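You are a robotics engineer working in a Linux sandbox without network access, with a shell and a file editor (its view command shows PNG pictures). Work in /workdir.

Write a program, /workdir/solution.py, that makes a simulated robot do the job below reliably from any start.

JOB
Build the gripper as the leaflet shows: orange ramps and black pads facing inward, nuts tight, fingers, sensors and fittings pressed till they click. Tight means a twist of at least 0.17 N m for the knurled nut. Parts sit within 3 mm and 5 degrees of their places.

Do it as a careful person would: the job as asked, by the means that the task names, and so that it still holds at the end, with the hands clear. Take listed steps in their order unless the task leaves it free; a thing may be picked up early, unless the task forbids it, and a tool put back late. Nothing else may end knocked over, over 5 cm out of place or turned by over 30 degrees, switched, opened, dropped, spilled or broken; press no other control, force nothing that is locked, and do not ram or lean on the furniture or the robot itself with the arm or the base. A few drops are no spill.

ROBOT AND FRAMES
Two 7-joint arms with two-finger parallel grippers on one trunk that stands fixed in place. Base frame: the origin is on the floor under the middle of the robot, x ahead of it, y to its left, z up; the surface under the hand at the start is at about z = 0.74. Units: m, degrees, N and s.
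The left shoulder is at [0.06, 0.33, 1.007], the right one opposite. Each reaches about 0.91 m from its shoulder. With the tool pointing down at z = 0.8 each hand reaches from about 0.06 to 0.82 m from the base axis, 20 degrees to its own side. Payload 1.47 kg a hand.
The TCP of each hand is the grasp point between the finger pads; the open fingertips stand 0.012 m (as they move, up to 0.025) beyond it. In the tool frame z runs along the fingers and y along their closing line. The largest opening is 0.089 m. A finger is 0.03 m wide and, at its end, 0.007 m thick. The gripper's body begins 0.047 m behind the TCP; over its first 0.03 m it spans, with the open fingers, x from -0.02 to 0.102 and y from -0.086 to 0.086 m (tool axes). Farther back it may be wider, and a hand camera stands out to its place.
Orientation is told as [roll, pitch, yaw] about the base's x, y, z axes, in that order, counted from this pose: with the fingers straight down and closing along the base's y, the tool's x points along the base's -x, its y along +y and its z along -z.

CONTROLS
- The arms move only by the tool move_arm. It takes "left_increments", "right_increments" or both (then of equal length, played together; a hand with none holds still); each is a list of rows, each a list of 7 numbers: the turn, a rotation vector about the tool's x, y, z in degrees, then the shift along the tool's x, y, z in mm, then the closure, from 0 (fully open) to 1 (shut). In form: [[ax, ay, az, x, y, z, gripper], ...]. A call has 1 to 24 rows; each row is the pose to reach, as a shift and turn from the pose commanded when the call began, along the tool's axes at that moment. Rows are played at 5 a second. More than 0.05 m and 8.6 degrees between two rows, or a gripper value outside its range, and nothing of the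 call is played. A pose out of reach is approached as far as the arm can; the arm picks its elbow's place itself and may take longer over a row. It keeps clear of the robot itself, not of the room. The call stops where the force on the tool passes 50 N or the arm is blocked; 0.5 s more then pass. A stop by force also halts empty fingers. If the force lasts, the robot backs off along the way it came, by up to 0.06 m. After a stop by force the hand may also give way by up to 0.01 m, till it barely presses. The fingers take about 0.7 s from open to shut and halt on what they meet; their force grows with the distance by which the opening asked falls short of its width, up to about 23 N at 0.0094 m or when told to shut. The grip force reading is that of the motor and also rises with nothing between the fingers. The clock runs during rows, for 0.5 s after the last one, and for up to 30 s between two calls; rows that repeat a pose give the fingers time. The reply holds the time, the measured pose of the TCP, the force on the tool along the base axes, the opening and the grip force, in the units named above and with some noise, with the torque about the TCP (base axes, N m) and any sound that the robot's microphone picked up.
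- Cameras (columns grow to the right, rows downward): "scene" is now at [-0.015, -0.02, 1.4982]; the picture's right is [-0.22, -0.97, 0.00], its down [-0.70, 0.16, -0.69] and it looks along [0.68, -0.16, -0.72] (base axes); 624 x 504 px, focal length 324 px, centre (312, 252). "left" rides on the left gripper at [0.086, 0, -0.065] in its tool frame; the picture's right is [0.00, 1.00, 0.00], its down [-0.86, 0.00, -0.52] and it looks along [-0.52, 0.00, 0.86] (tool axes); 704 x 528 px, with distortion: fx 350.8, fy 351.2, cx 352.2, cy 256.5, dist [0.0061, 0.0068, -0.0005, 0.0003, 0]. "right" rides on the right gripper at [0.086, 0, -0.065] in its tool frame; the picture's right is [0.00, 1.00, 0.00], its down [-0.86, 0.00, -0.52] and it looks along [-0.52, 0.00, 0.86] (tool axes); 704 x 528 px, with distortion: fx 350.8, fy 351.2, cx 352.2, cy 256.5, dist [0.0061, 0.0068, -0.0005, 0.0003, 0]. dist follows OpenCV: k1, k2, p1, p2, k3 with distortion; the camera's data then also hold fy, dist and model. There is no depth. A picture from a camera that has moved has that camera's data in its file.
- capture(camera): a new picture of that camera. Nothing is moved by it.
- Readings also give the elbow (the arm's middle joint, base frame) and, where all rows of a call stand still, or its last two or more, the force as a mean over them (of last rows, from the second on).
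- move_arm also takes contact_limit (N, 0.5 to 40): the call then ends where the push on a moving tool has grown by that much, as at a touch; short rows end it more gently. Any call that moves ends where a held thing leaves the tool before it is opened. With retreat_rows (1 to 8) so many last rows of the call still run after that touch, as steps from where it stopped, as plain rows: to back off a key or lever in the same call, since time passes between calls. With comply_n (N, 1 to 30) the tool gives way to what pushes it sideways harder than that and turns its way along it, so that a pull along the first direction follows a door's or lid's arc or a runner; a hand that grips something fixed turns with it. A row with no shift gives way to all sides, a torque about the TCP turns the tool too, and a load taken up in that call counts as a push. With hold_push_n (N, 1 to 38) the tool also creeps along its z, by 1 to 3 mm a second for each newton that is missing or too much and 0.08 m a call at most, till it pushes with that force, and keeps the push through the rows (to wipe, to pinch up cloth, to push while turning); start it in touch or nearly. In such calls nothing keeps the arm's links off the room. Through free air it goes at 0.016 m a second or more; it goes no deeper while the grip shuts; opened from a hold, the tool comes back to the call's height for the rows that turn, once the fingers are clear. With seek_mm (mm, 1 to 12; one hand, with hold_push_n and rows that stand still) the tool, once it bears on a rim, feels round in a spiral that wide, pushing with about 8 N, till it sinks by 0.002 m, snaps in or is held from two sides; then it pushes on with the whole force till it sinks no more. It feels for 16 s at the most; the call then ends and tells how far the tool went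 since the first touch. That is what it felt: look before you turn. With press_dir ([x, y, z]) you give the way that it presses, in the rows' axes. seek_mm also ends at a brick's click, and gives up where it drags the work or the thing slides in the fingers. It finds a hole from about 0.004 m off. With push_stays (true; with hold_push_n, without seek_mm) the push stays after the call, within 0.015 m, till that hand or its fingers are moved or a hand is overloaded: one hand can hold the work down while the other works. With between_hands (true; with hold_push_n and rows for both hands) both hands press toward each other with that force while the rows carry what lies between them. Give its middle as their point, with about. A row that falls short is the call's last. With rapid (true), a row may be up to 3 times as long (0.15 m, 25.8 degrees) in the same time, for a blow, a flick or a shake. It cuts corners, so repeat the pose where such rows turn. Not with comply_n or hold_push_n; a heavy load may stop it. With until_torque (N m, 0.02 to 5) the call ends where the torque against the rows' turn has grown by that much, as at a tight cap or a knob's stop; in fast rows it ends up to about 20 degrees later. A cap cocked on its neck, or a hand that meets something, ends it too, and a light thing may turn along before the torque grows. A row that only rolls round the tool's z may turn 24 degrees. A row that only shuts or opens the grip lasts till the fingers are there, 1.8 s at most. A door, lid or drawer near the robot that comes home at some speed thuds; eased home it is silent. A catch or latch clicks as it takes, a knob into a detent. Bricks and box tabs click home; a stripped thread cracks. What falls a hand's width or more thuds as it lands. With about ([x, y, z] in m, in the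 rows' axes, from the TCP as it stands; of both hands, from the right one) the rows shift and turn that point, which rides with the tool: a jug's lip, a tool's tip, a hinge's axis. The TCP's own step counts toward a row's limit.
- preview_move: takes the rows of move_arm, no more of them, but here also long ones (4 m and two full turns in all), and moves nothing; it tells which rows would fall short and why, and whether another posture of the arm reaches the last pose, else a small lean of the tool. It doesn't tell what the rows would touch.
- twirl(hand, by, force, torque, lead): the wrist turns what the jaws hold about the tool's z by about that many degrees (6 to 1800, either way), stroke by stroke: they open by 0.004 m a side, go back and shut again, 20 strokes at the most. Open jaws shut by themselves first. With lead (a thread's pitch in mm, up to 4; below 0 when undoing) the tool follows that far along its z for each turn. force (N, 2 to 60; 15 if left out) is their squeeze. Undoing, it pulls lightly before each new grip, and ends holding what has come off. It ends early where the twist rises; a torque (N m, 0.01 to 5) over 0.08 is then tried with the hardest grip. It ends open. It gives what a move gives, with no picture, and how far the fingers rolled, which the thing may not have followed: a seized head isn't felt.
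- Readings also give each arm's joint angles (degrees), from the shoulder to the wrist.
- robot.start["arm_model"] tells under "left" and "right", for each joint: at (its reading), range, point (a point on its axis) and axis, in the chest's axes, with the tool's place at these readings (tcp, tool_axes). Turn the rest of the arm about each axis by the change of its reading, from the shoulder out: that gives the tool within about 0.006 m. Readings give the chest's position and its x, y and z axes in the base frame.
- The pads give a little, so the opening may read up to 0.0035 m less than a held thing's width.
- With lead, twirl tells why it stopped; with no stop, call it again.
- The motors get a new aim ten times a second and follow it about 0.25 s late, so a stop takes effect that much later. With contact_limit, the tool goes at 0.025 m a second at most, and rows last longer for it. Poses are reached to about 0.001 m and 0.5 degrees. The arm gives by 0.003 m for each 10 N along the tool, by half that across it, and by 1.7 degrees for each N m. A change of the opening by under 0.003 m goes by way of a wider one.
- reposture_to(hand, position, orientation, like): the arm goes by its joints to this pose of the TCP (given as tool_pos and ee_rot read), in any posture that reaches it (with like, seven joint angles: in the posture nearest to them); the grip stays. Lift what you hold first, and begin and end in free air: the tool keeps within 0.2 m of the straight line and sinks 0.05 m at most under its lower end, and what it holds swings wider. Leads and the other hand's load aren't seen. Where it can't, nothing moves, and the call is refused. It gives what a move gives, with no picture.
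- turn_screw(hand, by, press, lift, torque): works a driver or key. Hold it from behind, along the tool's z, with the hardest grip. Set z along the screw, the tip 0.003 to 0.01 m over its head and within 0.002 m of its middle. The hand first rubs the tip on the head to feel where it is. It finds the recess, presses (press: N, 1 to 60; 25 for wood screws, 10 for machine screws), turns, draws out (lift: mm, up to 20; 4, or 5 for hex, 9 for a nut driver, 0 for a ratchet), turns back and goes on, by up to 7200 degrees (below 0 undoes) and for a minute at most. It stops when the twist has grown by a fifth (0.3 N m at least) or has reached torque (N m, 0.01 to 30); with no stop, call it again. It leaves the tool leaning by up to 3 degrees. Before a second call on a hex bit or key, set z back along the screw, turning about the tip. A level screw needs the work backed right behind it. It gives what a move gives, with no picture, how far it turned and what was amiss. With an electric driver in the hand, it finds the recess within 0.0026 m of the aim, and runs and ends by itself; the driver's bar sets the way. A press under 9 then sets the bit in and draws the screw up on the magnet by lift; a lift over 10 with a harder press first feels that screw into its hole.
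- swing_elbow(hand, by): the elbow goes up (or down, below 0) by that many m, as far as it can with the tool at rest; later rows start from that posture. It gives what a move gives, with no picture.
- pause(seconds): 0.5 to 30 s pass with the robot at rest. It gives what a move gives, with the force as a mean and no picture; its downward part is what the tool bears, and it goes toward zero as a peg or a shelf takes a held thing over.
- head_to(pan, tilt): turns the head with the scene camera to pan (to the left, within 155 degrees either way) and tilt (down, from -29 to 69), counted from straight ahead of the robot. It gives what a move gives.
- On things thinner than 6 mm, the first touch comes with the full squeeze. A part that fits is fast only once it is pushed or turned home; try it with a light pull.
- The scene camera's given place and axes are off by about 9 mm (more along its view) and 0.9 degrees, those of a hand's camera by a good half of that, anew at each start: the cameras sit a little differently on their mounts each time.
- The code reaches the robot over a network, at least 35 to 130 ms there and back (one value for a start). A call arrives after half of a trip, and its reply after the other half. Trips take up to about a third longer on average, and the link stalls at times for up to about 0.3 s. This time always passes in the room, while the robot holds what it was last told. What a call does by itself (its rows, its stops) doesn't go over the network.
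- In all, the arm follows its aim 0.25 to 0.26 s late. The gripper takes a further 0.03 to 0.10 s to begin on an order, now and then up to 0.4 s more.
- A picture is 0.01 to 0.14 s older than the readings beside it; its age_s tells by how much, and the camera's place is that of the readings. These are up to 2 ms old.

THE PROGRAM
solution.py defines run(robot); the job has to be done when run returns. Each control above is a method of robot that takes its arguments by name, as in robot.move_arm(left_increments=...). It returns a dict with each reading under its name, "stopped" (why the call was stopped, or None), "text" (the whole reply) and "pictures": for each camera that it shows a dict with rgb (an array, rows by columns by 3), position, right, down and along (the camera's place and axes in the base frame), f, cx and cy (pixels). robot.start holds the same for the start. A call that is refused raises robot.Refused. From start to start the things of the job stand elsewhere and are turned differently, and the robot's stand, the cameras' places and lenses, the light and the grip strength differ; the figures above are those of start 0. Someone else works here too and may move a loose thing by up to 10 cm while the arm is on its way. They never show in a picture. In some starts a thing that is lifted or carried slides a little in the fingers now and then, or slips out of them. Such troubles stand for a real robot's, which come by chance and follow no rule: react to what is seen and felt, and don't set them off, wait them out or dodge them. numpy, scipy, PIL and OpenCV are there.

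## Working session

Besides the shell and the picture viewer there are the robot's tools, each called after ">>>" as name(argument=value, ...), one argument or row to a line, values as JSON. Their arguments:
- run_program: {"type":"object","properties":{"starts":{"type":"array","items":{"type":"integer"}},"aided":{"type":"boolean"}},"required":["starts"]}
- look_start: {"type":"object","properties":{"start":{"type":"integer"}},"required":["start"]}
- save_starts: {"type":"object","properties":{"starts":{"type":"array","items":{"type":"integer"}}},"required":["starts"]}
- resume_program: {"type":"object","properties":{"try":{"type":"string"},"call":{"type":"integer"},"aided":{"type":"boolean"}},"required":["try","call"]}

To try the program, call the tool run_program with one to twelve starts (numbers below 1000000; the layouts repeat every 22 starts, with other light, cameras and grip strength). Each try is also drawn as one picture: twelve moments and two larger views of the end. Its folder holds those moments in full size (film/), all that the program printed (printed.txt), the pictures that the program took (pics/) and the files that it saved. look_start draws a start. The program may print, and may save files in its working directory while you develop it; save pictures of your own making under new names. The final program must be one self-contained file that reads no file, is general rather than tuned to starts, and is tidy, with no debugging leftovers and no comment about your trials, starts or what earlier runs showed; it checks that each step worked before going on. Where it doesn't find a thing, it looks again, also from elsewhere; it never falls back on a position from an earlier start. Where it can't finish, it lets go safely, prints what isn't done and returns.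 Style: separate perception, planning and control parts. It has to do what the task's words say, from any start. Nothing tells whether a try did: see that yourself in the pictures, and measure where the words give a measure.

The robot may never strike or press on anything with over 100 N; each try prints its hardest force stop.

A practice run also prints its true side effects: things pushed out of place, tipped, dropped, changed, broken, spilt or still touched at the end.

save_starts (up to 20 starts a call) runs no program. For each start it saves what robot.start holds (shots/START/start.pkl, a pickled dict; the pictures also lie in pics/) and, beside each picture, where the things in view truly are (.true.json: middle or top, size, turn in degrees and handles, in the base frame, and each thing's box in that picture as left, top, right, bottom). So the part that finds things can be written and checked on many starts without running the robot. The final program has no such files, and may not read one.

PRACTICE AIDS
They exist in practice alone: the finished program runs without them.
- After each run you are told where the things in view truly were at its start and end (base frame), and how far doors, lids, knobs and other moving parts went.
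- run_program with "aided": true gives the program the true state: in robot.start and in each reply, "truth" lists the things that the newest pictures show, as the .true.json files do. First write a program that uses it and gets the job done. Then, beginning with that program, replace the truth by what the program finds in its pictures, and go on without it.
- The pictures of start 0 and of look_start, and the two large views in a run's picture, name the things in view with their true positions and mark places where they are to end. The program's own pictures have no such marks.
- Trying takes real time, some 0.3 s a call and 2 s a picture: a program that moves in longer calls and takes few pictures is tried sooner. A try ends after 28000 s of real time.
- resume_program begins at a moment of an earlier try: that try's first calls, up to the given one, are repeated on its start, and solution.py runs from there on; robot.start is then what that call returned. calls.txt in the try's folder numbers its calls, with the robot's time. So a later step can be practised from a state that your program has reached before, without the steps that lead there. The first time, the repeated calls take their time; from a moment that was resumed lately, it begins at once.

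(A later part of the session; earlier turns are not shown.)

View /workdir/v/s400c.png

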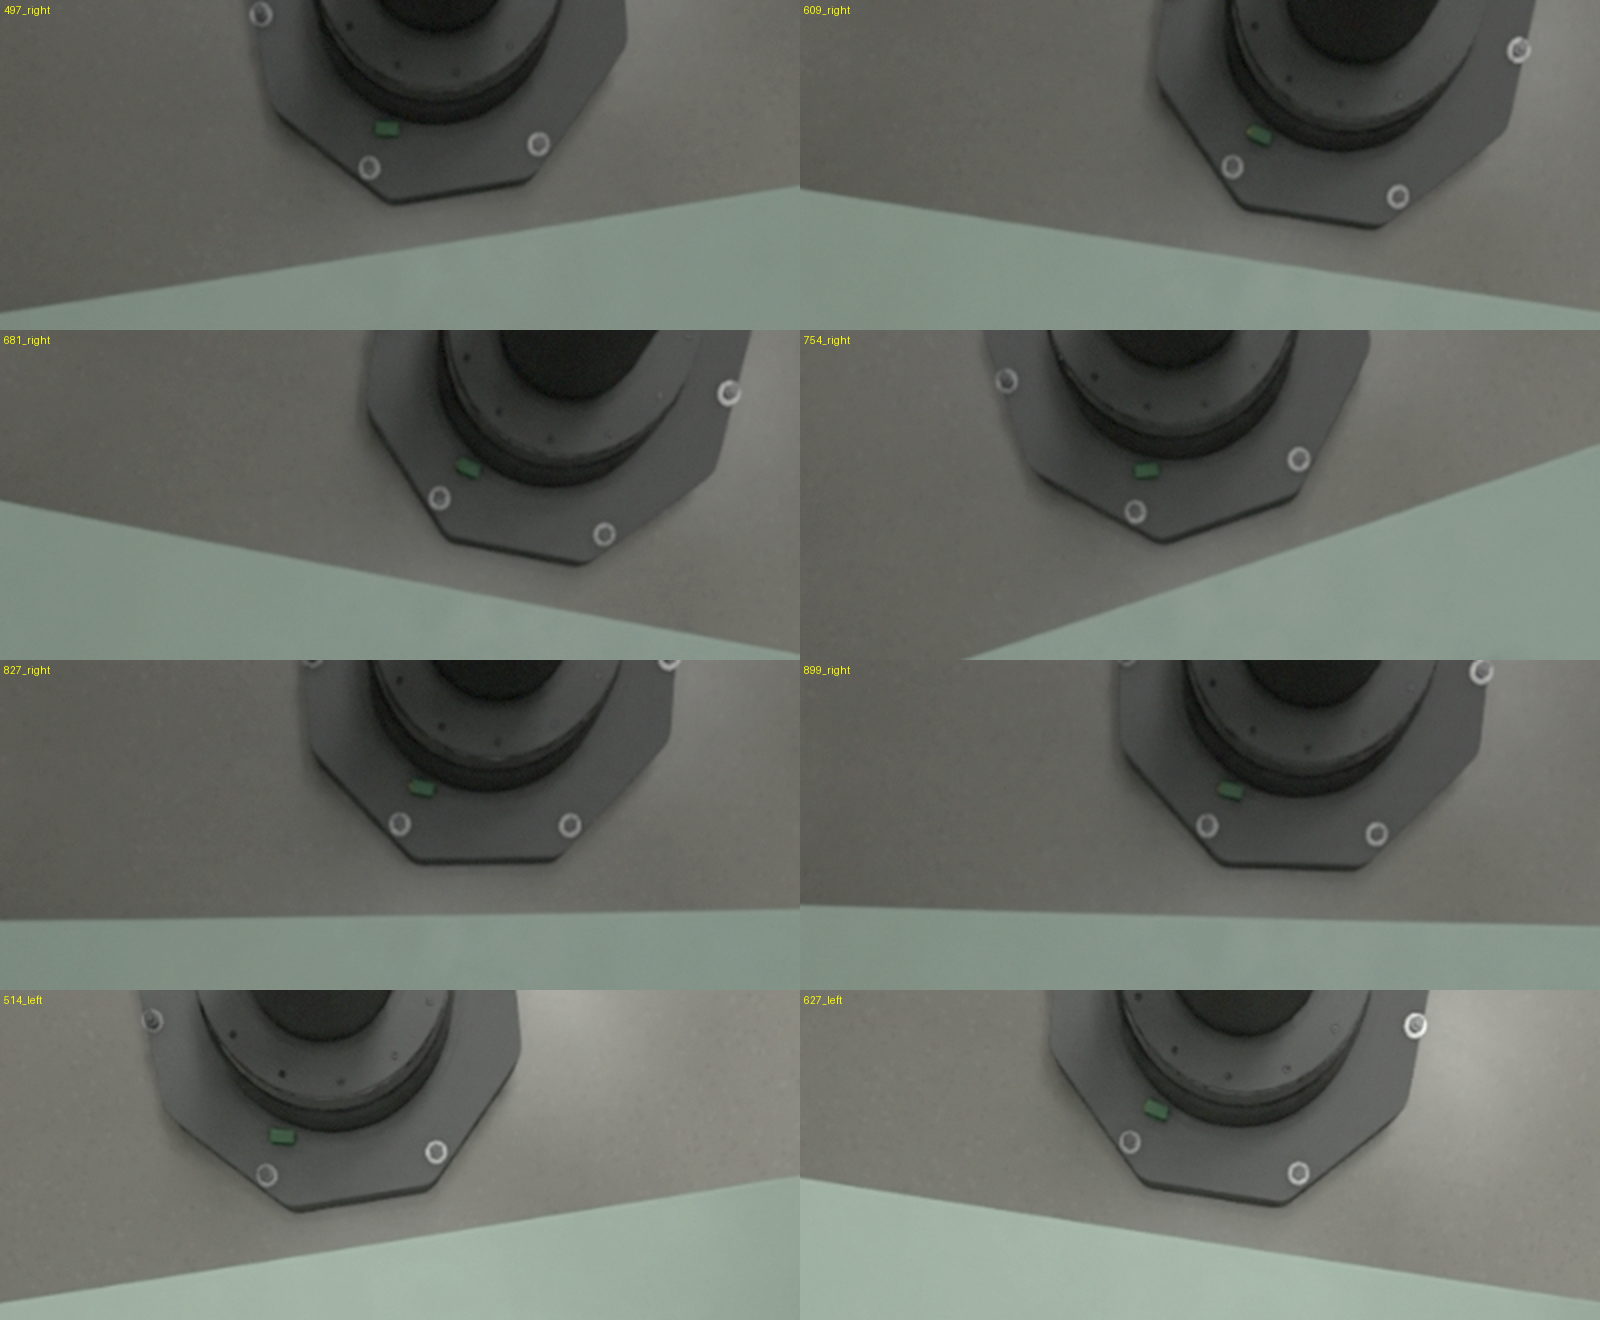

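```bash
cd /workdir && python - <<'E'
from PIL import Image, ImageDraw
names='011_right 036_left 201_left 223_right 254_left 274_right'.split()
im=Image.new('RGB',(1408,3*300))
for i,n in enumerate(names):
    a=Image.open(f'runs/043_start400/pics/{n}.png').convert('RGB').point(lambda v:min(255,int(255*(v/255)**0.6))).crop((0,0,704,300))
    ImageDraw.Draw(a).text((4,4),n,fill=(255,255,0))
    im.paste(a,((i%2)*704,(i//2)*300))
im.save('v/s400d.png')
E
cat src/i_control.py
```

```text
# ======================================================================================================================
# Control
# ======================================================================================================================

ROWS_PER_CALL = 22
GIVE = 0.3  # mm for each N along the tool
HOME_JOINTS = [-125, 22, 103, 118, -23, 69, -22]


class Trouble(Exception):
    """A step didn't work out; the job may try it again."""


def nearest_on(poses, pose):
    """The pose on a path that lies nearest to another."""
    line = [blend(a, b, share) for a, b in zip(poses, poses[1:]) for share in np.linspace(0, 1, 16)]
    return min(line, key=lambda other: np.linalg.norm(other[:3, 3] - pose[:3, 3]))


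class Aim:
    """A Kalman filter for an arm's commanded pose, from which rows count but which no reading tells."""
    FRESH, DRIFT, FAST, SLOW = (np.diag(np.repeat(spread, 3) ** 2)
                                for spread in ((1.2, 0.3), (0.07, 0.02), (1.2, 0.13), (0.55, 0.13)))

    def __init__(self, pose):
        self.pose, self.doubt = pose, self.FRESH.copy()

    def follow(self, pose):
        """Over a step, an error in the turn grows into one in the place."""
        growth = np.eye(6)
        growth[:3, 3:] = np.cross(np.eye(3), np.radians(pose[:3, 3] - self.pose[:3, 3])).T
        self.pose, self.doubt = pose, growth @ self.doubt @ growth.T + self.DRIFT

    def blur(self, way):
        self.doubt[:3, :3] += np.outer(way, way)

    def correct(self, measured, scatter):
        """Takes in the pose at which the arm has come to rest in free air. Fast moves scatter more than slow ones."""
        miss = np.r_[measured[:3, 3] - self.pose[:3, 3], turn_vector(measured[:3, :3] @ self.pose[:3, :3].T)]
        surprising = miss ** 2 > 12 * np.diag(self.doubt + scatter)
        doubt = self.doubt + np.diag(surprising * miss ** 2)
        gain = doubt @ np.linalg.inv(doubt + scatter)
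        self.pose, self.doubt = nudged(self.pose, gain @ miss), doubt - gain @ doubt


class Rig:
    """The robot with its latest readings."""

    def __init__(self, robot):
        self.robot, self.readings, self.sounds = robot, robot.start, []
        self.arms = [Arm(self, side) for side in ("left", "right")]

    def call(self, name, **arguments):
        try:
            self.readings = getattr(self.robot, name)(**arguments)
        except self.robot.Refused as refusal:
            raise Trouble(f"{name} was refused: {refusal}") from None
        self.sounds += re.findall(r"snap|click|pop", str(self.readings.get("heard", "")))
        return self.readings

    @property
    def latched(self):
        """Whether the last latch that was heard took hold; None if none was heard."""
        return self.sounds[-1] != "pop" if self.sounds else None


class Arm:
    """One arm with its gripper and camera."""

    def __init__(self, rig, side):
        self.rig, self.side = rig, side
        start = rig.robot.start
        shoulder = start["arm_model"][side]["point"][0] @ np.asarray(start["chest axes"]) + start["chest position"]
        self.reach = Reach(side, 1000 * shoulder)
        self.closure = 0.0
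        self.take_aim()
        self.mount = Mount(inverse(self.pose) @ stated_pose(self.picture()))

    def reading(self, name):
        return np.asarray(self.rig.readings[f"{self.side}_{name}"], float)

    @property
    def pose(self):
        rotation = Rotation.from_euler("xyz", self.reading("ee_rot"), degrees=True).as_matrix()
        return frame(1000 * self.reading("tool_pos"), rotation @ DOWN)

    @property
    def aim(self):
        return self.commanded.pose

    @property
    def opening(self):
        return 1000 * float(self.reading("grip_width"))

    @property
    def roll(self):
        return float(self.reading("joint angles")[6])

    def rows(self, poses):
        rows, last = [], np.zeros(3)
        for step in (inverse(self.aim) @ pose for pose in poses):
            short = turn_vector(step[:3, :3])
            last = min(short, short - 360 * unit(short), key=lambda way: np.linalg.norm(way - last))
            rows.append(np.r_[last, step[:3, 3], self.closure].tolist())
        return {f"{self.side}_increments": rows}

    def play(self, poses, **options):
        """Plays poses that lie a row apart. Returns whether a touch, as asked by contact_limit, ended them."""
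        for played in range(0, len(poses), ROWS_PER_CALL):
            batch, began = poses[played:played + ROWS_PER_CALL], self.aim
            reply = self.rig.call("move_arm", **self.rows(batch), **options)
            if "on the row's line" in (reply["stopped"] or ""):
                self.commanded.follow(nearest_on([began] + batch, self.pose))
                self.commanded.blur(2 * unit(batch[-1][:3, 3] - began[:3, 3]))
                return True
            if reply["stopped"] or "out of reach" in reply["text"]:
                self.take_aim()
                raise Trouble(f"the {self.side} hand was held up: {reply['stopped'] or 'out of reach'}")
            self.commanded.follow(batch[-1])
        return False

    def take_aim(self):
        """Starts anew from the measured pose, after a call that left the commanded one unknown."""
        self.commanded = Aim(self.pose)

    def through(self, waypoints, step, dwell=0):
        """Poses a row apart. Rows that dwell at the waypoints keep the arm from cutting corners."""
        poses, roll = [self.aim], self.roll
        for waypoint in waypoints:
            poses += self.reach.between(poses[-1], waypoint, step, roll) + [waypoint] * dwell
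            roll = None
        return poses[1:]

    def go(self, waypoints, step=40.0):
        """Moves through free air and comes to rest."""
        self.play(self.through(waypoints, step, dwell=1) + waypoints[-1:])
        self.commanded.correct(self.pose, Aim.FAST)

    def feel(self, waypoints, limit):
        """Moves slowly till it is there or the push has grown by the limit; stops pushing. Returns the way left."""
        began, poses = self.aim, self.through(waypoints, 4.0)
        if not self.play(poses + poses[-1:] * 2, contact_limit=limit):
            reached = nearest_on([began] + poses, self.pose)
            if np.linalg.norm(self.reading("ft_force")) < 1.8:
                self.commanded.correct(self.pose, Aim.SLOW)
            elif gap_between(reached, self.aim)[0] > 2:
                self.play([reached] * 3)
        return gap_between(self.pose, waypoints[-1])[0]

    def ease(self):
        """Stops pulling at a part that has snapped in just as the hand gave way."""
        pull = -self.reading("ft_force")[2]
        if pull > 2:
            self.play([shifted(self.aim, -GIVE * pull * Z)] * 3)
            self.take_aim()

    def grip(self):
        self.closure = 1.0
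        self.play([self.aim] * 4)
        return self.opening

    def let_go(self, opening):
        self.set_opening(opening)
        self.play([self.aim] * 4)

    @property
    def holds(self):
        return self.closure == 1.0 and self.opening > 3

    def seek(self, force, width):
        """Pushes down and feels round for an opening."""
        try:
            self.rig.call("move_arm", **self.rows([self.aim] * 4), hold_push_n=force, seek_mm=width,
                          press_dir=(-Z @ self.aim[:3, :3]).tolist())
        finally:
            self.take_aim()

    def twirl(self, degrees, torque, lead):
        """Turns what is between the fingers. Returns how far they rolled, and whether the twist rose to the torque."""
        try:
            reply = self.rig.call("twirl", hand=self.side, by=degrees, force=15, torque=torque, lead=lead)
        finally:
            self.take_aim()
            self.set_opening(self.opening)
        return reply.get("fingers rolled", 0.0), "torque asked" in (reply["stopped"] or "")

    @property
    def home(self):
        return frame((450, -560 * self.reach.sign, 980), attitude(-170 * self.reach.sign))

    @property
    def parked(self):
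        return gap_between(self.pose, self.home)[0] < 15

    @property
    def cramped(self):
        """Whether the shoulder has folded over or a joint nears the end of its range."""
        joints = self.reading("joint angles")
        return joints[1] < 3 or np.abs(joints[[0, 2, 4]]).max() > 150

    def shortfall(self, waypoints):
        """The number of the first of these poses that the arm would fall short of; None if it reaches them all."""
        poses, ends = [self.aim], []
        for number, waypoint in enumerate(waypoints):
            steps = self.reach.between(poses[-1], waypoint, 1000, None if number else self.roll, 120)
            poses, ends = poses + steps, ends + [number] * len(steps)
        try:
            row = re.search(r"fall short: rows? (\d+)", self.rig.robot.preview_move(**self.rows(poses[1:]))["text"])
        except self.rig.robot.Refused:
            return None
        return ends[int(row.group(1)) - 1] if row else None

    def park(self):
        """Goes aside, from free air, and takes up a posture with room in every joint."""
        try:
            self.rig.call("reposture_to", hand=self.side, position=(self.home[:3, 3] / 1000).tolist(),
                          orientation=[0, 0, yaw_and_lean(self.home[:3, :3])[0]], like=HOME_JOINTS)
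        finally:
            self.take_aim()

    def set_opening(self, opening):
        """Takes effect with the next rows."""
        self.closure = float(np.clip(1 - opening / FULL_OPENING, 0, 1))

    @property
    def openings(self):
        """Those that the fingers will pass through during the next rows."""
        asked = self.opening if self.holds else (1 - self.closure) * FULL_OPENING
        return {round(each) for each in np.linspace(self.opening, asked, 2 + int(abs(asked - self.opening) / 14))}

    def picture(self):
        return self.rig.robot.capture(camera=self.side)["pictures"][self.side]

    def look(self):
        return View(self.picture(), self.mount, self.pose, self.opening)
```

```bash
cd /workdir && cat src/h_plan.py
```

```text
# ======================================================================================================================
# Planning: grips and moves
# ======================================================================================================================

HOVER, OVER_SEAT, OVER_TABLE = 65.0, 14.0, 35.0
TOLERANCES = ((10, 4.0), (7, 2.0), (5, 0.8))  # how much wider than a part the fingers open, and their least gap


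@dataclass(eq=False)
class Grip:
    width: float
    tool: np.ndarray  # the tool's pose in the part's frame
    landing: np.ndarray  # a pose, over the origin, in which the part can be set down with this grip
    cost: float


@dataclass(eq=False)
class Move:
    """One arm takes a part to its seat or, without a seat, to a better place on the table."""
    reach: Reach
    part: Part
    grip: Grip
    opening: float
    way_in: np.ndarray  # the direction from which the hand comes to the part
    way_out: np.ndarray  # the direction in which it lifts the part; None for one that stands in its seat already
    cost: float
    goal: np.ndarray = None  # the part's pose in the end
    seat: Seat = None

    @property
    def grasp(self):
        return self.part.pose @ self.grip.tool

    @property
    def hover(self):
        return shifted(self.grasp, HOVER * self.way_in)

    @property
    def release(self):
        return self.goal @ self.grip.tool

    @property
    def arrival(self):
        """The tool's pose from which the part is lowered."""
        return shifted(self.release, (self.seat.depth + OVER_SEAT if self.seat else OVER_TABLE) * Z)


def first(moves):
    return next(filter(None, moves), None)


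def cheapest(moves):
    return min((move for move in moves if np.isfinite(move.cost)), key=lambda move: move.cost, default=None)


def fitting_grips(kind):
    """Grips from straight above that leave the fingers clear of the part's seat."""
    for rank, (pinch, tips) in enumerate((pinch, tips) for pinch in kind.pinches for tips in pinch.tips):
        yaws = range(0, 360, 15) if pinch.axis is None else (pinch.axis - 90, pinch.axis + 90)
        for yaw, offset in itertools.product(yaws, (0, -22, 22) if kind is BAR else (0,)):
            place = offset * attitude(yaw)[:, 0] + (tips + fingertip(pinch.width)) * Z
            cost = rank * (2 if kind is BAR else 1) + abs(offset) / 20
            yield Grip(pinch.width, frame(place, attitude(yaw)), kind.rests[0], cost)


def closing_lines(pose, pinch):
    """Pairs of the pinched faces' normal and a line to close along, in the base frame."""
    bearings = bearing(pose[2, :3]) + np.arange(0, 360, 15) if pinch.axis is None else (pinch.axis, pinch.axis + 180)
    normals = [(pose @ pinch.place)[:3, :3] @ turn(Z, angle) @ X for angle in bearings]
    return [(normal, unit(normal * (1, 1, share))) for normal in normals if abs(normal[2]) < 0.65
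            for share in ((1,) if pinch.axis is None or abs(normal[2]) < 0.15 else (0.3, 0, 0.6, 1))]


def steadiness(shape, rotation, line):
    """How far a resting part can be tilted about a level line, either way, before it tips."""
    points = (shape.points - shape.mass_centre) @ rotation.T
    feet = points[points[:, 2] < points[:, 2].min() + 0.1]
    across = feet @ unit(np.cross(line, Z))
    return np.degrees(np.arctan2(min(across.max(), -across.min()), -feet[0, 2]))


def landings(kind, pose, line, righting):
    """Poses over the origin in which a part that is held along this line can be let go, each with its cost.

    Without righting it lands on the same face, or just as it lies. Else it lands upright, or on its side if that is a
    step toward it; it may then be let go still leaning, by a share of what would tip it back, and has to if a finger
    comes to lie under it.
    """
    rotation = pose[:3, :3]
    if not righting:
        rest = settled(kind, pose, 0)
        yield kind.standing(rest[:3, :3]), 0.0
        if gap_between(rest, pose)[1] > 5:
            yield kind.standing(rotation), 1.5
        return
    ups = [up for up in kind.ups if up[2] > rotation[2, 2] + 0.15 and (up[2] > 0.98 or abs(up[2]) < 0.1)]
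    ups = [same for up in ups for same in kind.spun(up, np.cross(Z, line @ rotation))]
    for up in np.unique(np.round(ups, 6), axis=0):
        lean = lean_of(rotation @ up)
        shares = (0, 0.5) if abs(rotation @ up @ line) < 0.3 else (0.7,) if kind is BAR else ()
        for share in shares if angle_between(rotation @ up, Z) < 125 else ():
            short = share * steadiness(kind.shape, turn(lean, -1) @ rotation, lean)
            yield kind.standing(turn(short * unit(lean) - lean) @ rotation), short / 15 + 4 * (up[2] < 0.98)


def grips_along(kind, pose, pinch, normal, rotation, offset, landing):
    """The grips with this rotation of the tool, from the deepest that the table allows to the least that holds."""
    (axis, origin), line, along = (pose @ pinch.place)[:3, 2:].T, rotation[:, 1], rotation[:, 2]
    heights = np.arange(pinch.low + 0.5, pinch.high)
    sideways = np.arange(-pinch.breadth / 2, pinch.breadth / 2 + 0.1, 2.0)
    face = (heights[:, None, None] * axis + sideways[:, None] * np.cross(axis, normal)).reshape(-1, 3) + origin
    face = face[kind.shape.distance(carry(inverse(pose), face)) < 0.1]
    faces = [face + side * pinch.width / 2 * normal for side in (-1, 1)]
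    width = pinch.width * abs(normal @ line) + (pinch.high - pinch.low) * abs(axis @ line)
    hand, tip = hand_shape(round(width + 2)), fingertip(width)
    level = frame(face.mean(axis=0) + offset * rotation[:, 0] - tip * along, rotation)
    ends = level, landing @ inverse(pose) @ level
    spare = np.where(hand.points[:, 2] > tip - 12, 1.2, 7.0)
    deepest = min([12.0] + [(carry(end, hand.points)[:, 2] - spare).min() / max(-end[2, 2], 0.1) for end in ends])
    awkward = sum(angle_between(end[:3, 2], -Z) for end in ends) / 40 + abs(offset) / max(8, pinch.breadth / 4)
    for depth in np.arange(deepest, -11, -4.0):
        into = inverse(shifted(level, depth * along))
        covered = min(np.sum((np.abs(x) < 13.5) & (z < tip)) for x, _, z in (carry(into, side).T for side in faces))
        if covered < (24 if pinch.breadth else 5):
            return
        if hand.distance(carry(into @ pose, kind.shape.wires)).min() > 0.2:
            scant = max(0.0, 1 - covered / (90 if pinch.breadth else 13))
            yield Grip(width, inverse(into @ pose), landing, awkward + 4 * scant ** 2)


@functools.lru_cache(maxsize=None)
def carrying_grips(kind, up, height, righting):
    """Grips, leaning as need be, by which a part can be taken up and set down on the table; the plainest first.

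    `up` is the part's direction that points up, and `height` that of its lowest point above the table.
    """
    pose, grips = shifted(kind.standing(righted(unit(up))), height * Z), []
    if kind is BAR:
        pitches, offsets = range(-15, 16, 15), range(-66, 67, 22)
    elif righting:
        pitches, offsets = range(-65, 66, 5), range(-18, 19, 3)
    else:
        pitches, offsets = range(-60, 61, 10), range(-18, 19, 6)
    for pinch in kind.pinches:
        for normal, line in closing_lines(pose, pinch):
            for (landing, cost), pitch in itertools.product(landings(kind, pose, line, righting), pitches):
                along = turn(line, pitch) @ unit(line * line[2] - Z)
                rotation = np.c_[np.cross(line, along), line, along]
                if angle_between(landing[:3, :3] @ pose[:3, :3].T @ along, -Z) < 76:
                    grips += [replace(grip, cost=grip.cost + cost) for offset in offsets
                              for grip in grips_along(kind, pose, pinch, normal, rotation, offset, landing)]
    return sorted(grips, key=lambda grip: grip.cost)


class Planner:
    """Chooses the next move toward filling a seat."""

    def __init__(self, bench, reaches, failures=()):
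        self.bench, self.reaches, self.failures = bench, reaches, list(failures)

    def avoid(self, reach, pose, strikes=1):
        """Notes a tool pose at which something went wrong. Two strikes rule it out."""
        self.failures += [(reach, pose)] * strikes

    def strain(self, reach, pose):
        gaps = [gap_between(pose, failed) for other, failed in self.failures if other is reach]
        strikes = sum(distance < 8 and angle < 25 for distance, angle in gaps)
        return reach.strain(pose) + 4 * strikes if strikes < 2 else np.inf

    def before(self, seat):
        """A planner for the time when this seat is the next."""
        filled = SEATS.index(seat)
        loose = [part for part in self.bench.loose if any(part.kind is other.kind for other in SEATS[filled:])]
        return Planner(replace(self.bench, filled=filled, loose=loose), self.reaches, self.failures)

    def bolder(self, by):
        """A planner that takes the clutter to be so much lower than mapped: pictures only tell how high it may be."""
        return Planner(replace(self.bench, clutter=self.bench.clutter - by * Z), self.reaches, self.failures)

    def next_move(self, seat):
        parts, place = [part for part in self.bench.loose if part.kind is seat.kind], self.bench.body @ seat.pose
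        standing = [part for part in parts if level_gap(part.pose, place) < 4 and part.pose[2, 2] > 0.96]
        return (first(self.finishing(part, seat) for part in standing) or self.rescue(seat)
                or self.fetching(parts, seat) or self.clearing(parts)
                or self.bolder(8).fetching(parts, seat) or self.bolder(40).fetching(parts, seat))

    def finishing(self, part, seat):
        """The best move that takes hold of this part as it stands in the seat; None if something is in the way."""
        space, place = Space.on(self.bench, part), self.bench.body @ seat.pose
        others = Space(space.floor, [other.thing for other in self.bench.loose if other is not part])
        if min(others.gap(part.kind.shape, shifted(place, height * Z)) for height in range(0, 50, 10)) < 1:
            return None
        moves = [Move(reach, part, grip, grip.width + 8, Z, None, grip.cost, place, seat)
                 for reach in self.reaches for grip in fitting_grips(part.kind)]
        return cheapest(replace(move, cost=move.cost + self.arrival_cost(space, move, 0.5)) for move in moves)

    def rescue(self, seat):
        """A move that takes a part from beside the body before the assembly shuts it in; None if none is due."""
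        for part in self.bench.loose:
            last = [other for other in SEATS if other.kind is part.kind][-1]
            if last is not seat and BODY.distance(carry(inverse(self.bench.body), part.middle)) < 60:
                later = self.before(last).difficulty(part)
                if later > 8 and self.difficulty(part) < later + 1:
                    move = first(self.staging(part, last, tolerance) for tolerance in TOLERANCES)
                    if move:
                        return move
        return None

    def difficulty(self, part, righting=False):
        """What it costs to take the part up at all."""
        for rank, tolerance in enumerate(TOLERANCES):
            for pickup in self.carrying_pickups(part, tolerance, righting, 12)[:1]:
                return 6 * rank + pickup.cost
        return np.inf

    def fetching(self, parts, seat):
        """The roomiest move that brings one of these parts to the seat, or else to a better place for that."""
        parts = [part for part in parts if self.finishing(part, seat)]
        for tolerance in TOLERANCES:
            move = (cheapest(filter(None, (self.fitting(part, seat, tolerance) for part in parts)))
                    or first(self.staging(part, seat, tolerance) for part in parts))
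            if move:
                return move
        return None

    def clearing(self, parts):
        """A move that takes away a neighbour of one of these parts."""
        neighbours = [other for other in self.bench.loose if other not in parts and
                      any(other.kind.shape.distance(carry(inverse(other.pose), part.middle)) < 50 for part in parts)]
        return first(self.staging(other, None, tolerance) for tolerance in TOLERANCES for other in neighbours)

    def pickups(self, space, part, grip, tolerance):
        """The moves, as yet without a goal, by which an arm can take the part by this grip."""
        (play, margin), grasp, shape = tolerance, part.pose @ grip.tool, part.kind.shape
        reaches = [reach for reach in self.reaches if space.admits(reach, grasp)]
        wide, tight = hand_shape(round(grip.width + play)), hand_shape(round(grip.width))
        if not reaches or space.headroom(wide, grasp) < 0.5:
            return []
        gap = min(space.gap(hand, grasp, 10) for hand in (wide, tight))
        if gap < margin:
            return []
        touching, wires = space.gap(shape, part.pose), carry(part.pose, shape.wires)
        nearest = space.points[np.linalg.norm(space.points - part.middle, axis=1).argmin()]
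        away, stretches = unit((part.middle - nearest) * (1, 1, 0)), np.linspace(5, HOVER, 9)

        def hand_passes(way):
            return all(space.gap(wide, shifted(grasp, far * way), margin) >= margin for far in stretches)

        def spares_part(way):
            return all(wide.distance(carry(inverse(shifted(grasp, far * way)), wires)).min() > 1 for far in stretches)

        def part_passes(way):
            return all(space.gap(shape, shifted(part.pose, far * way)) >= min(margin, touching - 0.5 + far / 12)
                       for far in stretches)

        ways = unit([Z, -grasp[:3, 2], Z + 0.2 * away, Z + 0.6 * away, 0.3 * Z + away])
        way_in = next((way for way in ways[:4] if spares_part(way) and hand_passes(way)), None)
        way_out = None if way_in is None else next((way for way in ways if part_passes(way) and hand_passes(way)), None)
        if way_out is None:
            return []
        cost = grip.cost + (10 - gap) / 3
        moves = [Move(reach, part, grip, grip.width + play, way_in, way_out, cost + self.strain(reach, grasp))
                 for reach in reaches if all(reach.allows(shifted(grasp, HOVER * way)) for way in (way_in, way_out))]
        return [move for move in moves if np.isfinite(move.cost)]

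    def carrying_pickups(self, part, tolerance, righting, count):
        """So many of the plainest ways to take the part up as it lies, the cheapest first."""
        space = Space.on(self.bench, part)
        height = round(max(space.headroom(*part.thing), 0))
        grips = carrying_grips(part.kind, tuple(part.pose[2, :3].round(2)), height, righting)
        pickups = (move for grip in grips for move in self.pickups(space, part, grip, tolerance))
        return sorted(itertools.islice(pickups, count), key=lambda move: move.cost)

    def arrival_cost(self, space, move, margin):
        """What it costs to set the part at the move's goal and let go; infinite if that can't be done."""
        pose, hand = move.release, hand_shape(round(move.opening))
        if not (space.admits(move.reach, pose) and move.reach.allows(move.arrival)):
            return np.inf
        gap = min(space.gap(hand, shifted(pose, height * Z), 8) for height in (0, 12, 25, 40))
        twirling = move.seat is not None and move.seat.fixing == "screw"
        return np.inf if gap < margin else (8 - gap) / 4 + self.strain(move.reach, pose) * (4 if twirling else 1)

    def fitting(self, part, seat, tolerance):
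        """The best move that takes the part straight to the seat; None if there is none."""
        if not part.upright:
            return None
        space, place, symmetry = Space.on(self.bench, part), self.bench.body @ seat.pose, part.kind.symmetry
        goals = [place @ frame(rotation=turn(Z, yaw)) for yaw in range(0, 360, 360 // symmetry if symmetry else 15)]
        pickups = [move for grip in fitting_grips(part.kind) for move in self.pickups(space, part, grip, tolerance)]
        if not symmetry:
            pickups = [cheapest(move for move in pickups if move.reach is reach) for reach in self.reaches]
        moves = [replace(pickup, goal=goal, seat=seat) for pickup in pickups if pickup for goal in goals]
        for move in moves:
            move.cost += self.arrival_cost(space, move, 0.5) + np.linalg.norm(part.middle - place[:3, 3]) / 200
        return cheapest(moves)

    def free_spots(self, space, part):
        """Roomy places on the table, the handiest first."""
        ground = self.bench.ground
        free = ground.bare & (ground.inset > 15)
        columns, rows = np.clip(np.rint(ground.cells(space.points)), 0, np.array(free.shape[::-1]) - 1).astype(int).T
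        free[rows, columns] = False
        room, spots = inset(free)[::4, ::4] * CELL, ground.grid[::4, ::4]
        farther = np.max([np.linalg.norm(spots - reach.shoulder, axis=-1) for reach in self.reaches], axis=0)
        way = np.linalg.norm(spots - part.middle, axis=-1)
        cost = 3 * np.maximum(60 - room, 0) + 0.5 * np.maximum(farther - 620, 0) + 0.1 * way
        chosen = []
        for spot in spots[room > 24][cost[room > 24].argsort()]:
            if len(chosen) < 40 and all(np.linalg.norm(spot - other) > 25 for other in chosen):
                chosen.append(spot)
        return chosen

    def staging(self, part, seat, tolerance):
        """A move to a free place on the table from which the part can go on to the seat; None if there is none."""
        aims = (False,) if part.upright else (True, False)
        return first(self.to_table(pickup, seat) for righting in aims
                     for pickup in self.carrying_pickups(part, tolerance, righting, 60)[:12:2])

    def to_table(self, pickup, seat):
        """The same pickup, with a free place on the table as its goal; None if there is none."""
        part, space = pickup.part, Space.on(self.bench, pickup.part)
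        for spot in self.free_spots(space, part):
            goals = [frame(spot, turn(Z, yaw)) @ pickup.grip.landing for yaw in range(0, 360, 20)]
            moves = [replace(pickup, goal=goal, seat=None) for goal in goals if self.has_room(space, part.kind, goal)]
            moves = sorted(((self.arrival_cost(space, move, 5), move) for move in moves), key=lambda entry: entry[0])
            count = 8 if part.kind.symmetry or pickup.grip.landing[2, 2] < 0.8 else 1
            moves = [(cost + self.onward_cost(move, seat), move) for cost, move in moves[:count] if cost < np.inf]
            cost, move = min(moves, key=lambda entry: entry[0], default=(np.inf, None))
            if cost < np.inf:
                return move
        return None

    def has_room(self, space, kind, pose):
        ground, points = self.bench.ground, carry(pose, kind.shape.wires)
        bare = ground.holds(points, 20) & sample(ground.bare, ground.cells(points))
        return bare.all() and space.gap(kind.shape, pose) >= 12

    def onward_cost(self, move, seat):
        """What it costs to fit the part, or else to right it, from where this move leaves it."""
        if seat is None:
            return 0.0
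        staged = Part(move.part.kind, settled(move.part.kind, move.goal, self.bench.ground.z))
        bench = replace(self.bench, loose=[staged if part is move.part else part for part in self.bench.loose])
        planner = Planner(bench, self.reaches, self.failures).before(seat)
        if not staged.upright:
            return planner.difficulty(staged, righting=True)
        fitting = planner.fitting(staged, seat, TOLERANCES[0])
        return fitting.cost if fitting else np.inf
```

```bash
cd /workdir && cat src/g_space.py; cat src/a_head.py; sed -n 345,400p runs/043_start400/calls.txt | tr '\n' ';'
```

```text
# ======================================================================================================================
# Planning: reach, free space and routes
# ======================================================================================================================

ARM_LENGTH, WRIST_BACK, WRIST_ASIDE = 638.0, 247.0, 76.0
ROLL_MIDDLE, ROLL_RANGE = 157.0, 142.0
WRIST = Shape([box(both(50), both(50), both(50))], outlined=[])
CAMERA = np.array([86.0, 0.0, -65.0])
SIGHT = unit((-0.42, 0, 0.91))  # a line of sight, in the tool's frame, that passes well clear of the fingers


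class Reach:
    """Which tool poses one arm can take, and which way round its wrist gets from one to the next."""

    def __init__(self, side, shoulder):
        self.side, self.sign, self.shoulder = side, (1 if side == "right" else -1), np.asarray(shoulder, float)

    def wrist(self, pose):
        """Where the wrist's bending joint is: behind the hand, and off its axis toward the shoulder."""
        behind, axis = pose[:3, 3] - WRIST_BACK * pose[:3, 2], pose[:3, 2]
        return behind + WRIST_ASIDE * unit(np.cross(axis, np.cross(self.shoulder - behind, axis)))

    def stretch(self, pose):
        return np.linalg.norm(self.wrist(pose) - self.shoulder)

    def inward(self, pose):
        """The level direction toward the shoulder."""
        return unit((self.shoulder - pose[:3, 3]) * (1, 1, 0))

    def middle_yaw(self, pose):
        return bearing(pose[:3, 3] - WRIST_BACK * pose[:3, 2] - self.shoulder) - self.sign * ROLL_MIDDLE

    def roll(self, pose):
        """How far the last joint is from the middle of its range."""
        return self.sign * wrapped(self.middle_yaw(pose) - yaw_and_lean(pose[:3, :3])[0])

    def allows(self, pose):
        return 260 < self.stretch(pose) < ARM_LENGTH and abs(self.roll(pose)) < ROLL_RANGE

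    def strain(self, pose):
        """A cost that grows toward the ends of the arm's range."""
        return (self.roll(pose) / 90) ** 2 + max(0.0, self.stretch(pose) - 590, (400 - self.stretch(pose)) / 2) / 25

    def between(self, a, b, step=40.0, roll=None, twist=8.0):
        """Poses from a (left out) to b in even steps. `roll` is the last joint's reading at a, where known."""
        (yaw_a, lean_a), (yaw_b, lean_b) = yaw_and_lean(a[:3, :3]), yaw_and_lean(b[:3, :3])
        near_a = self.middle_yaw(a) - self.sign * (self.roll(a) if roll is None else roll)
        near_b = self.middle_yaw(b) - self.sign * self.roll(b)
        yaw_a, yaw_b = near_a + wrapped(yaw_a - near_a), near_b + wrapped(yaw_b - near_b)
        swing = abs(yaw_b - yaw_a) + np.linalg.norm(lean_b - lean_a)
        count = max(1, int(np.ceil(max(np.linalg.norm(b[:3, 3] - a[:3, 3]) / step, swing / twist))))
        steps = np.linspace(np.r_[a[:3, 3], yaw_a, lean_a], np.r_[b[:3, 3], yaw_b, lean_b], count + 1)[1:]
        return [frame(each[:3], attitude(each[3], each[4:])) for each in steps]


class Space:
    """What a hand and its load must keep clear of: the table, known things and other clutter."""

    def __init__(self, floor, things=(), clutter=np.zeros((0, 3))):
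        self.floor, self.things = floor, [(shape, inverse(pose), carry(pose, shape.middle)) for shape, pose in things]
        self.points = np.vstack([clutter] + [carry(pose, shape.wires) for shape, pose in things])

    @classmethod
    def on(cls, bench, without=None):
        leaflets = [(leaflet, np.eye(4)) for leaflet in bench.ground.leaflets]
        return cls(bench.ground.z, bench.things(without) + leaflets, bench.clutter)

    def headroom(self, shape, pose):
        return carry(pose, shape.points)[:, 2].min() - self.floor

    def gap(self, shape, pose, enough=15.0):
        """The shape's distance from everything but the table, up to `enough`."""
        corners, gap = carry(pose, shape.points), enough
        near = carry(inverse(pose), within(self.points, corners.min(axis=0), corners.max(axis=0), enough))
        for solid in shape.solids if len(near) else ():
            gap = solid.distance(within(near, *solid.bounds, gap)).min(initial=gap)
            if gap < 0:
                return gap
        for other, into, middle in self.things:
            close = corners[np.linalg.norm(corners - middle, axis=1) < other.radius + gap]
            if len(close):
                gap = min(gap, other.distance(carry(into, close)).min())
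        return gap

    def clear(self, shapes, pose, margin):
        """`shapes` are (shape, its pose in the tool's frame)."""
        return all(self.headroom(shape, pose @ held) >= margin and self.gap(shape, pose @ held, margin + 1) >= margin
                   for shape, held in shapes)

    def admits(self, reach, pose):
        """Whether the arm can take this pose with its wrist free."""
        return reach.allows(pose) and self.clear([(WRIST, np.eye(4))], frame(reach.wrist(pose)), 10)


def route(reach, space, shapes, start, goal, roll=None, margin=14.0):
    """Waypoints from start to goal: straight if that is free, else over the lowest free level; None if none is."""
    def free(waypoints):
        poses = reach.between(start, waypoints[0], 12, roll)
        for a, b in zip(waypoints, waypoints[1:]):
            poses += reach.between(a, b, 12)
        ends = [min(level_gap(pose, end) + gap_between(pose, end)[1] for end in (start, goal)) for pose in poses]
        return all(reach.stretch(pose) < ARM_LENGTH + 8 and space.clear(shapes, pose, min(margin, 2 + end / 2))
                   for pose, end in zip(poses, ends))

    if free([goal]):
        return [goal]
    for rise in (0, 25, 50, 80, 120):
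        level = max(start[2, 3], goal[2, 3]) + rise
        for inward in (0, 40):
            above = [shifted(end, (level - end[2, 3]) * Z + inward * reach.inward(end)) for end in (start, goal)]
            if free(above + [goal]):
                return above + [goal]
    return None


def viewpoint(reach, space, target, heading, slant, distance):
    """A tool pose that looks at a point, about along a bearing and at a slant from the vertical; None if none fits."""
    options = itertools.product(range(-90, 91, 15), range(-5, 50, 5), (0, 25, 50, 90))
    for aside, tried, back in sorted(options, key=lambda o: abs(o[0]) / 2 + abs(o[1] - slant) + o[2] / 3):
        across = turn(Z, heading + aside) @ Y
        rotation = attitude(heading + aside, across * (angle_between(SIGHT, Z) - tried))
        pose = frame(target - rotation @ ((distance + back) * SIGHT + CAMERA), rotation)
        if reach.allows(pose) and space.clear([(hand_shape(round(FULL_OPENING)), np.eye(4))], pose, 15):
            return pose
    return None
"""Builds the parallel gripper of the leaflet with a two-armed robot.

Parts of this file: geometry, models of the kit, perception, planning, control, and the job itself.
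Lengths are in mm and angles in degrees, except where the robot is called.
"""
import contextlib
import functools
import itertools
import re
from dataclasses import dataclass, field, replace

import cv2
import numpy as np
from scipy import ndimage
from scipy.optimize import least_squares
from scipy.spatial import ConvexHull
from scipy.spatial.transform import Rotation

345 910.3 s twirl;346 915.2 s move_arm;347 916.4 s move_arm;348 964.4 s twirl;349 969.2 s move_arm;350 981.3 s twirl;351 982.6 s move_arm;352 984.4 s move_arm;353 984.5 s capture;354 987.0 s move_arm;355 991.0 s move_arm;356 992.7 s reposture_to;357 992.7 s preview_move;358 996.1 s move_arm;359 996.2 s capture;360 998.0 s move_arm;361 1001.5 s move_arm;362 1003.1 s move_arm;363 1003.2 s capture;364 1007.5 s move_arm;365 1011.8 s move_arm;366 1011.8 s capture;367 1013.4 s move_arm;368 1014.8 s move_arm;369 1016.7 s move_arm;370 1016.8 s capture;371 1017.9 s move_arm;372 1019.5 s move_arm;373 1021.2 s move_arm;374 1021.3 s capture;375 1022.7 s preview_move;376 1025.9 s move_arm;377 1025.9 s capture;378 1027.8 s move_arm;379 1031.4 s move_arm;380 1032.9 s move_arm;381 1033.0 s capture;382 1037.4 s move_arm;383 1040.2 s move_arm;384 1040.3 s capture;385 1041.8 s move_arm;386 1043.6 s move_arm;387 1044.8 s move_arm;388 1046.7 s move_arm;389 1048.5 s move_arm;390 1048.6 s capture;391 1052.5 s preview_move;392 1055.4 s move_arm;393 1055.4 s capture;394 1057.3 s move_arm;395 1060.8 s move_arm;396 1062.4 s move_arm;397 1062.4 s capture;398 1066.8 s move_arm;399 1070.3 s move_arm;400 1072.0 s move_arm;
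```

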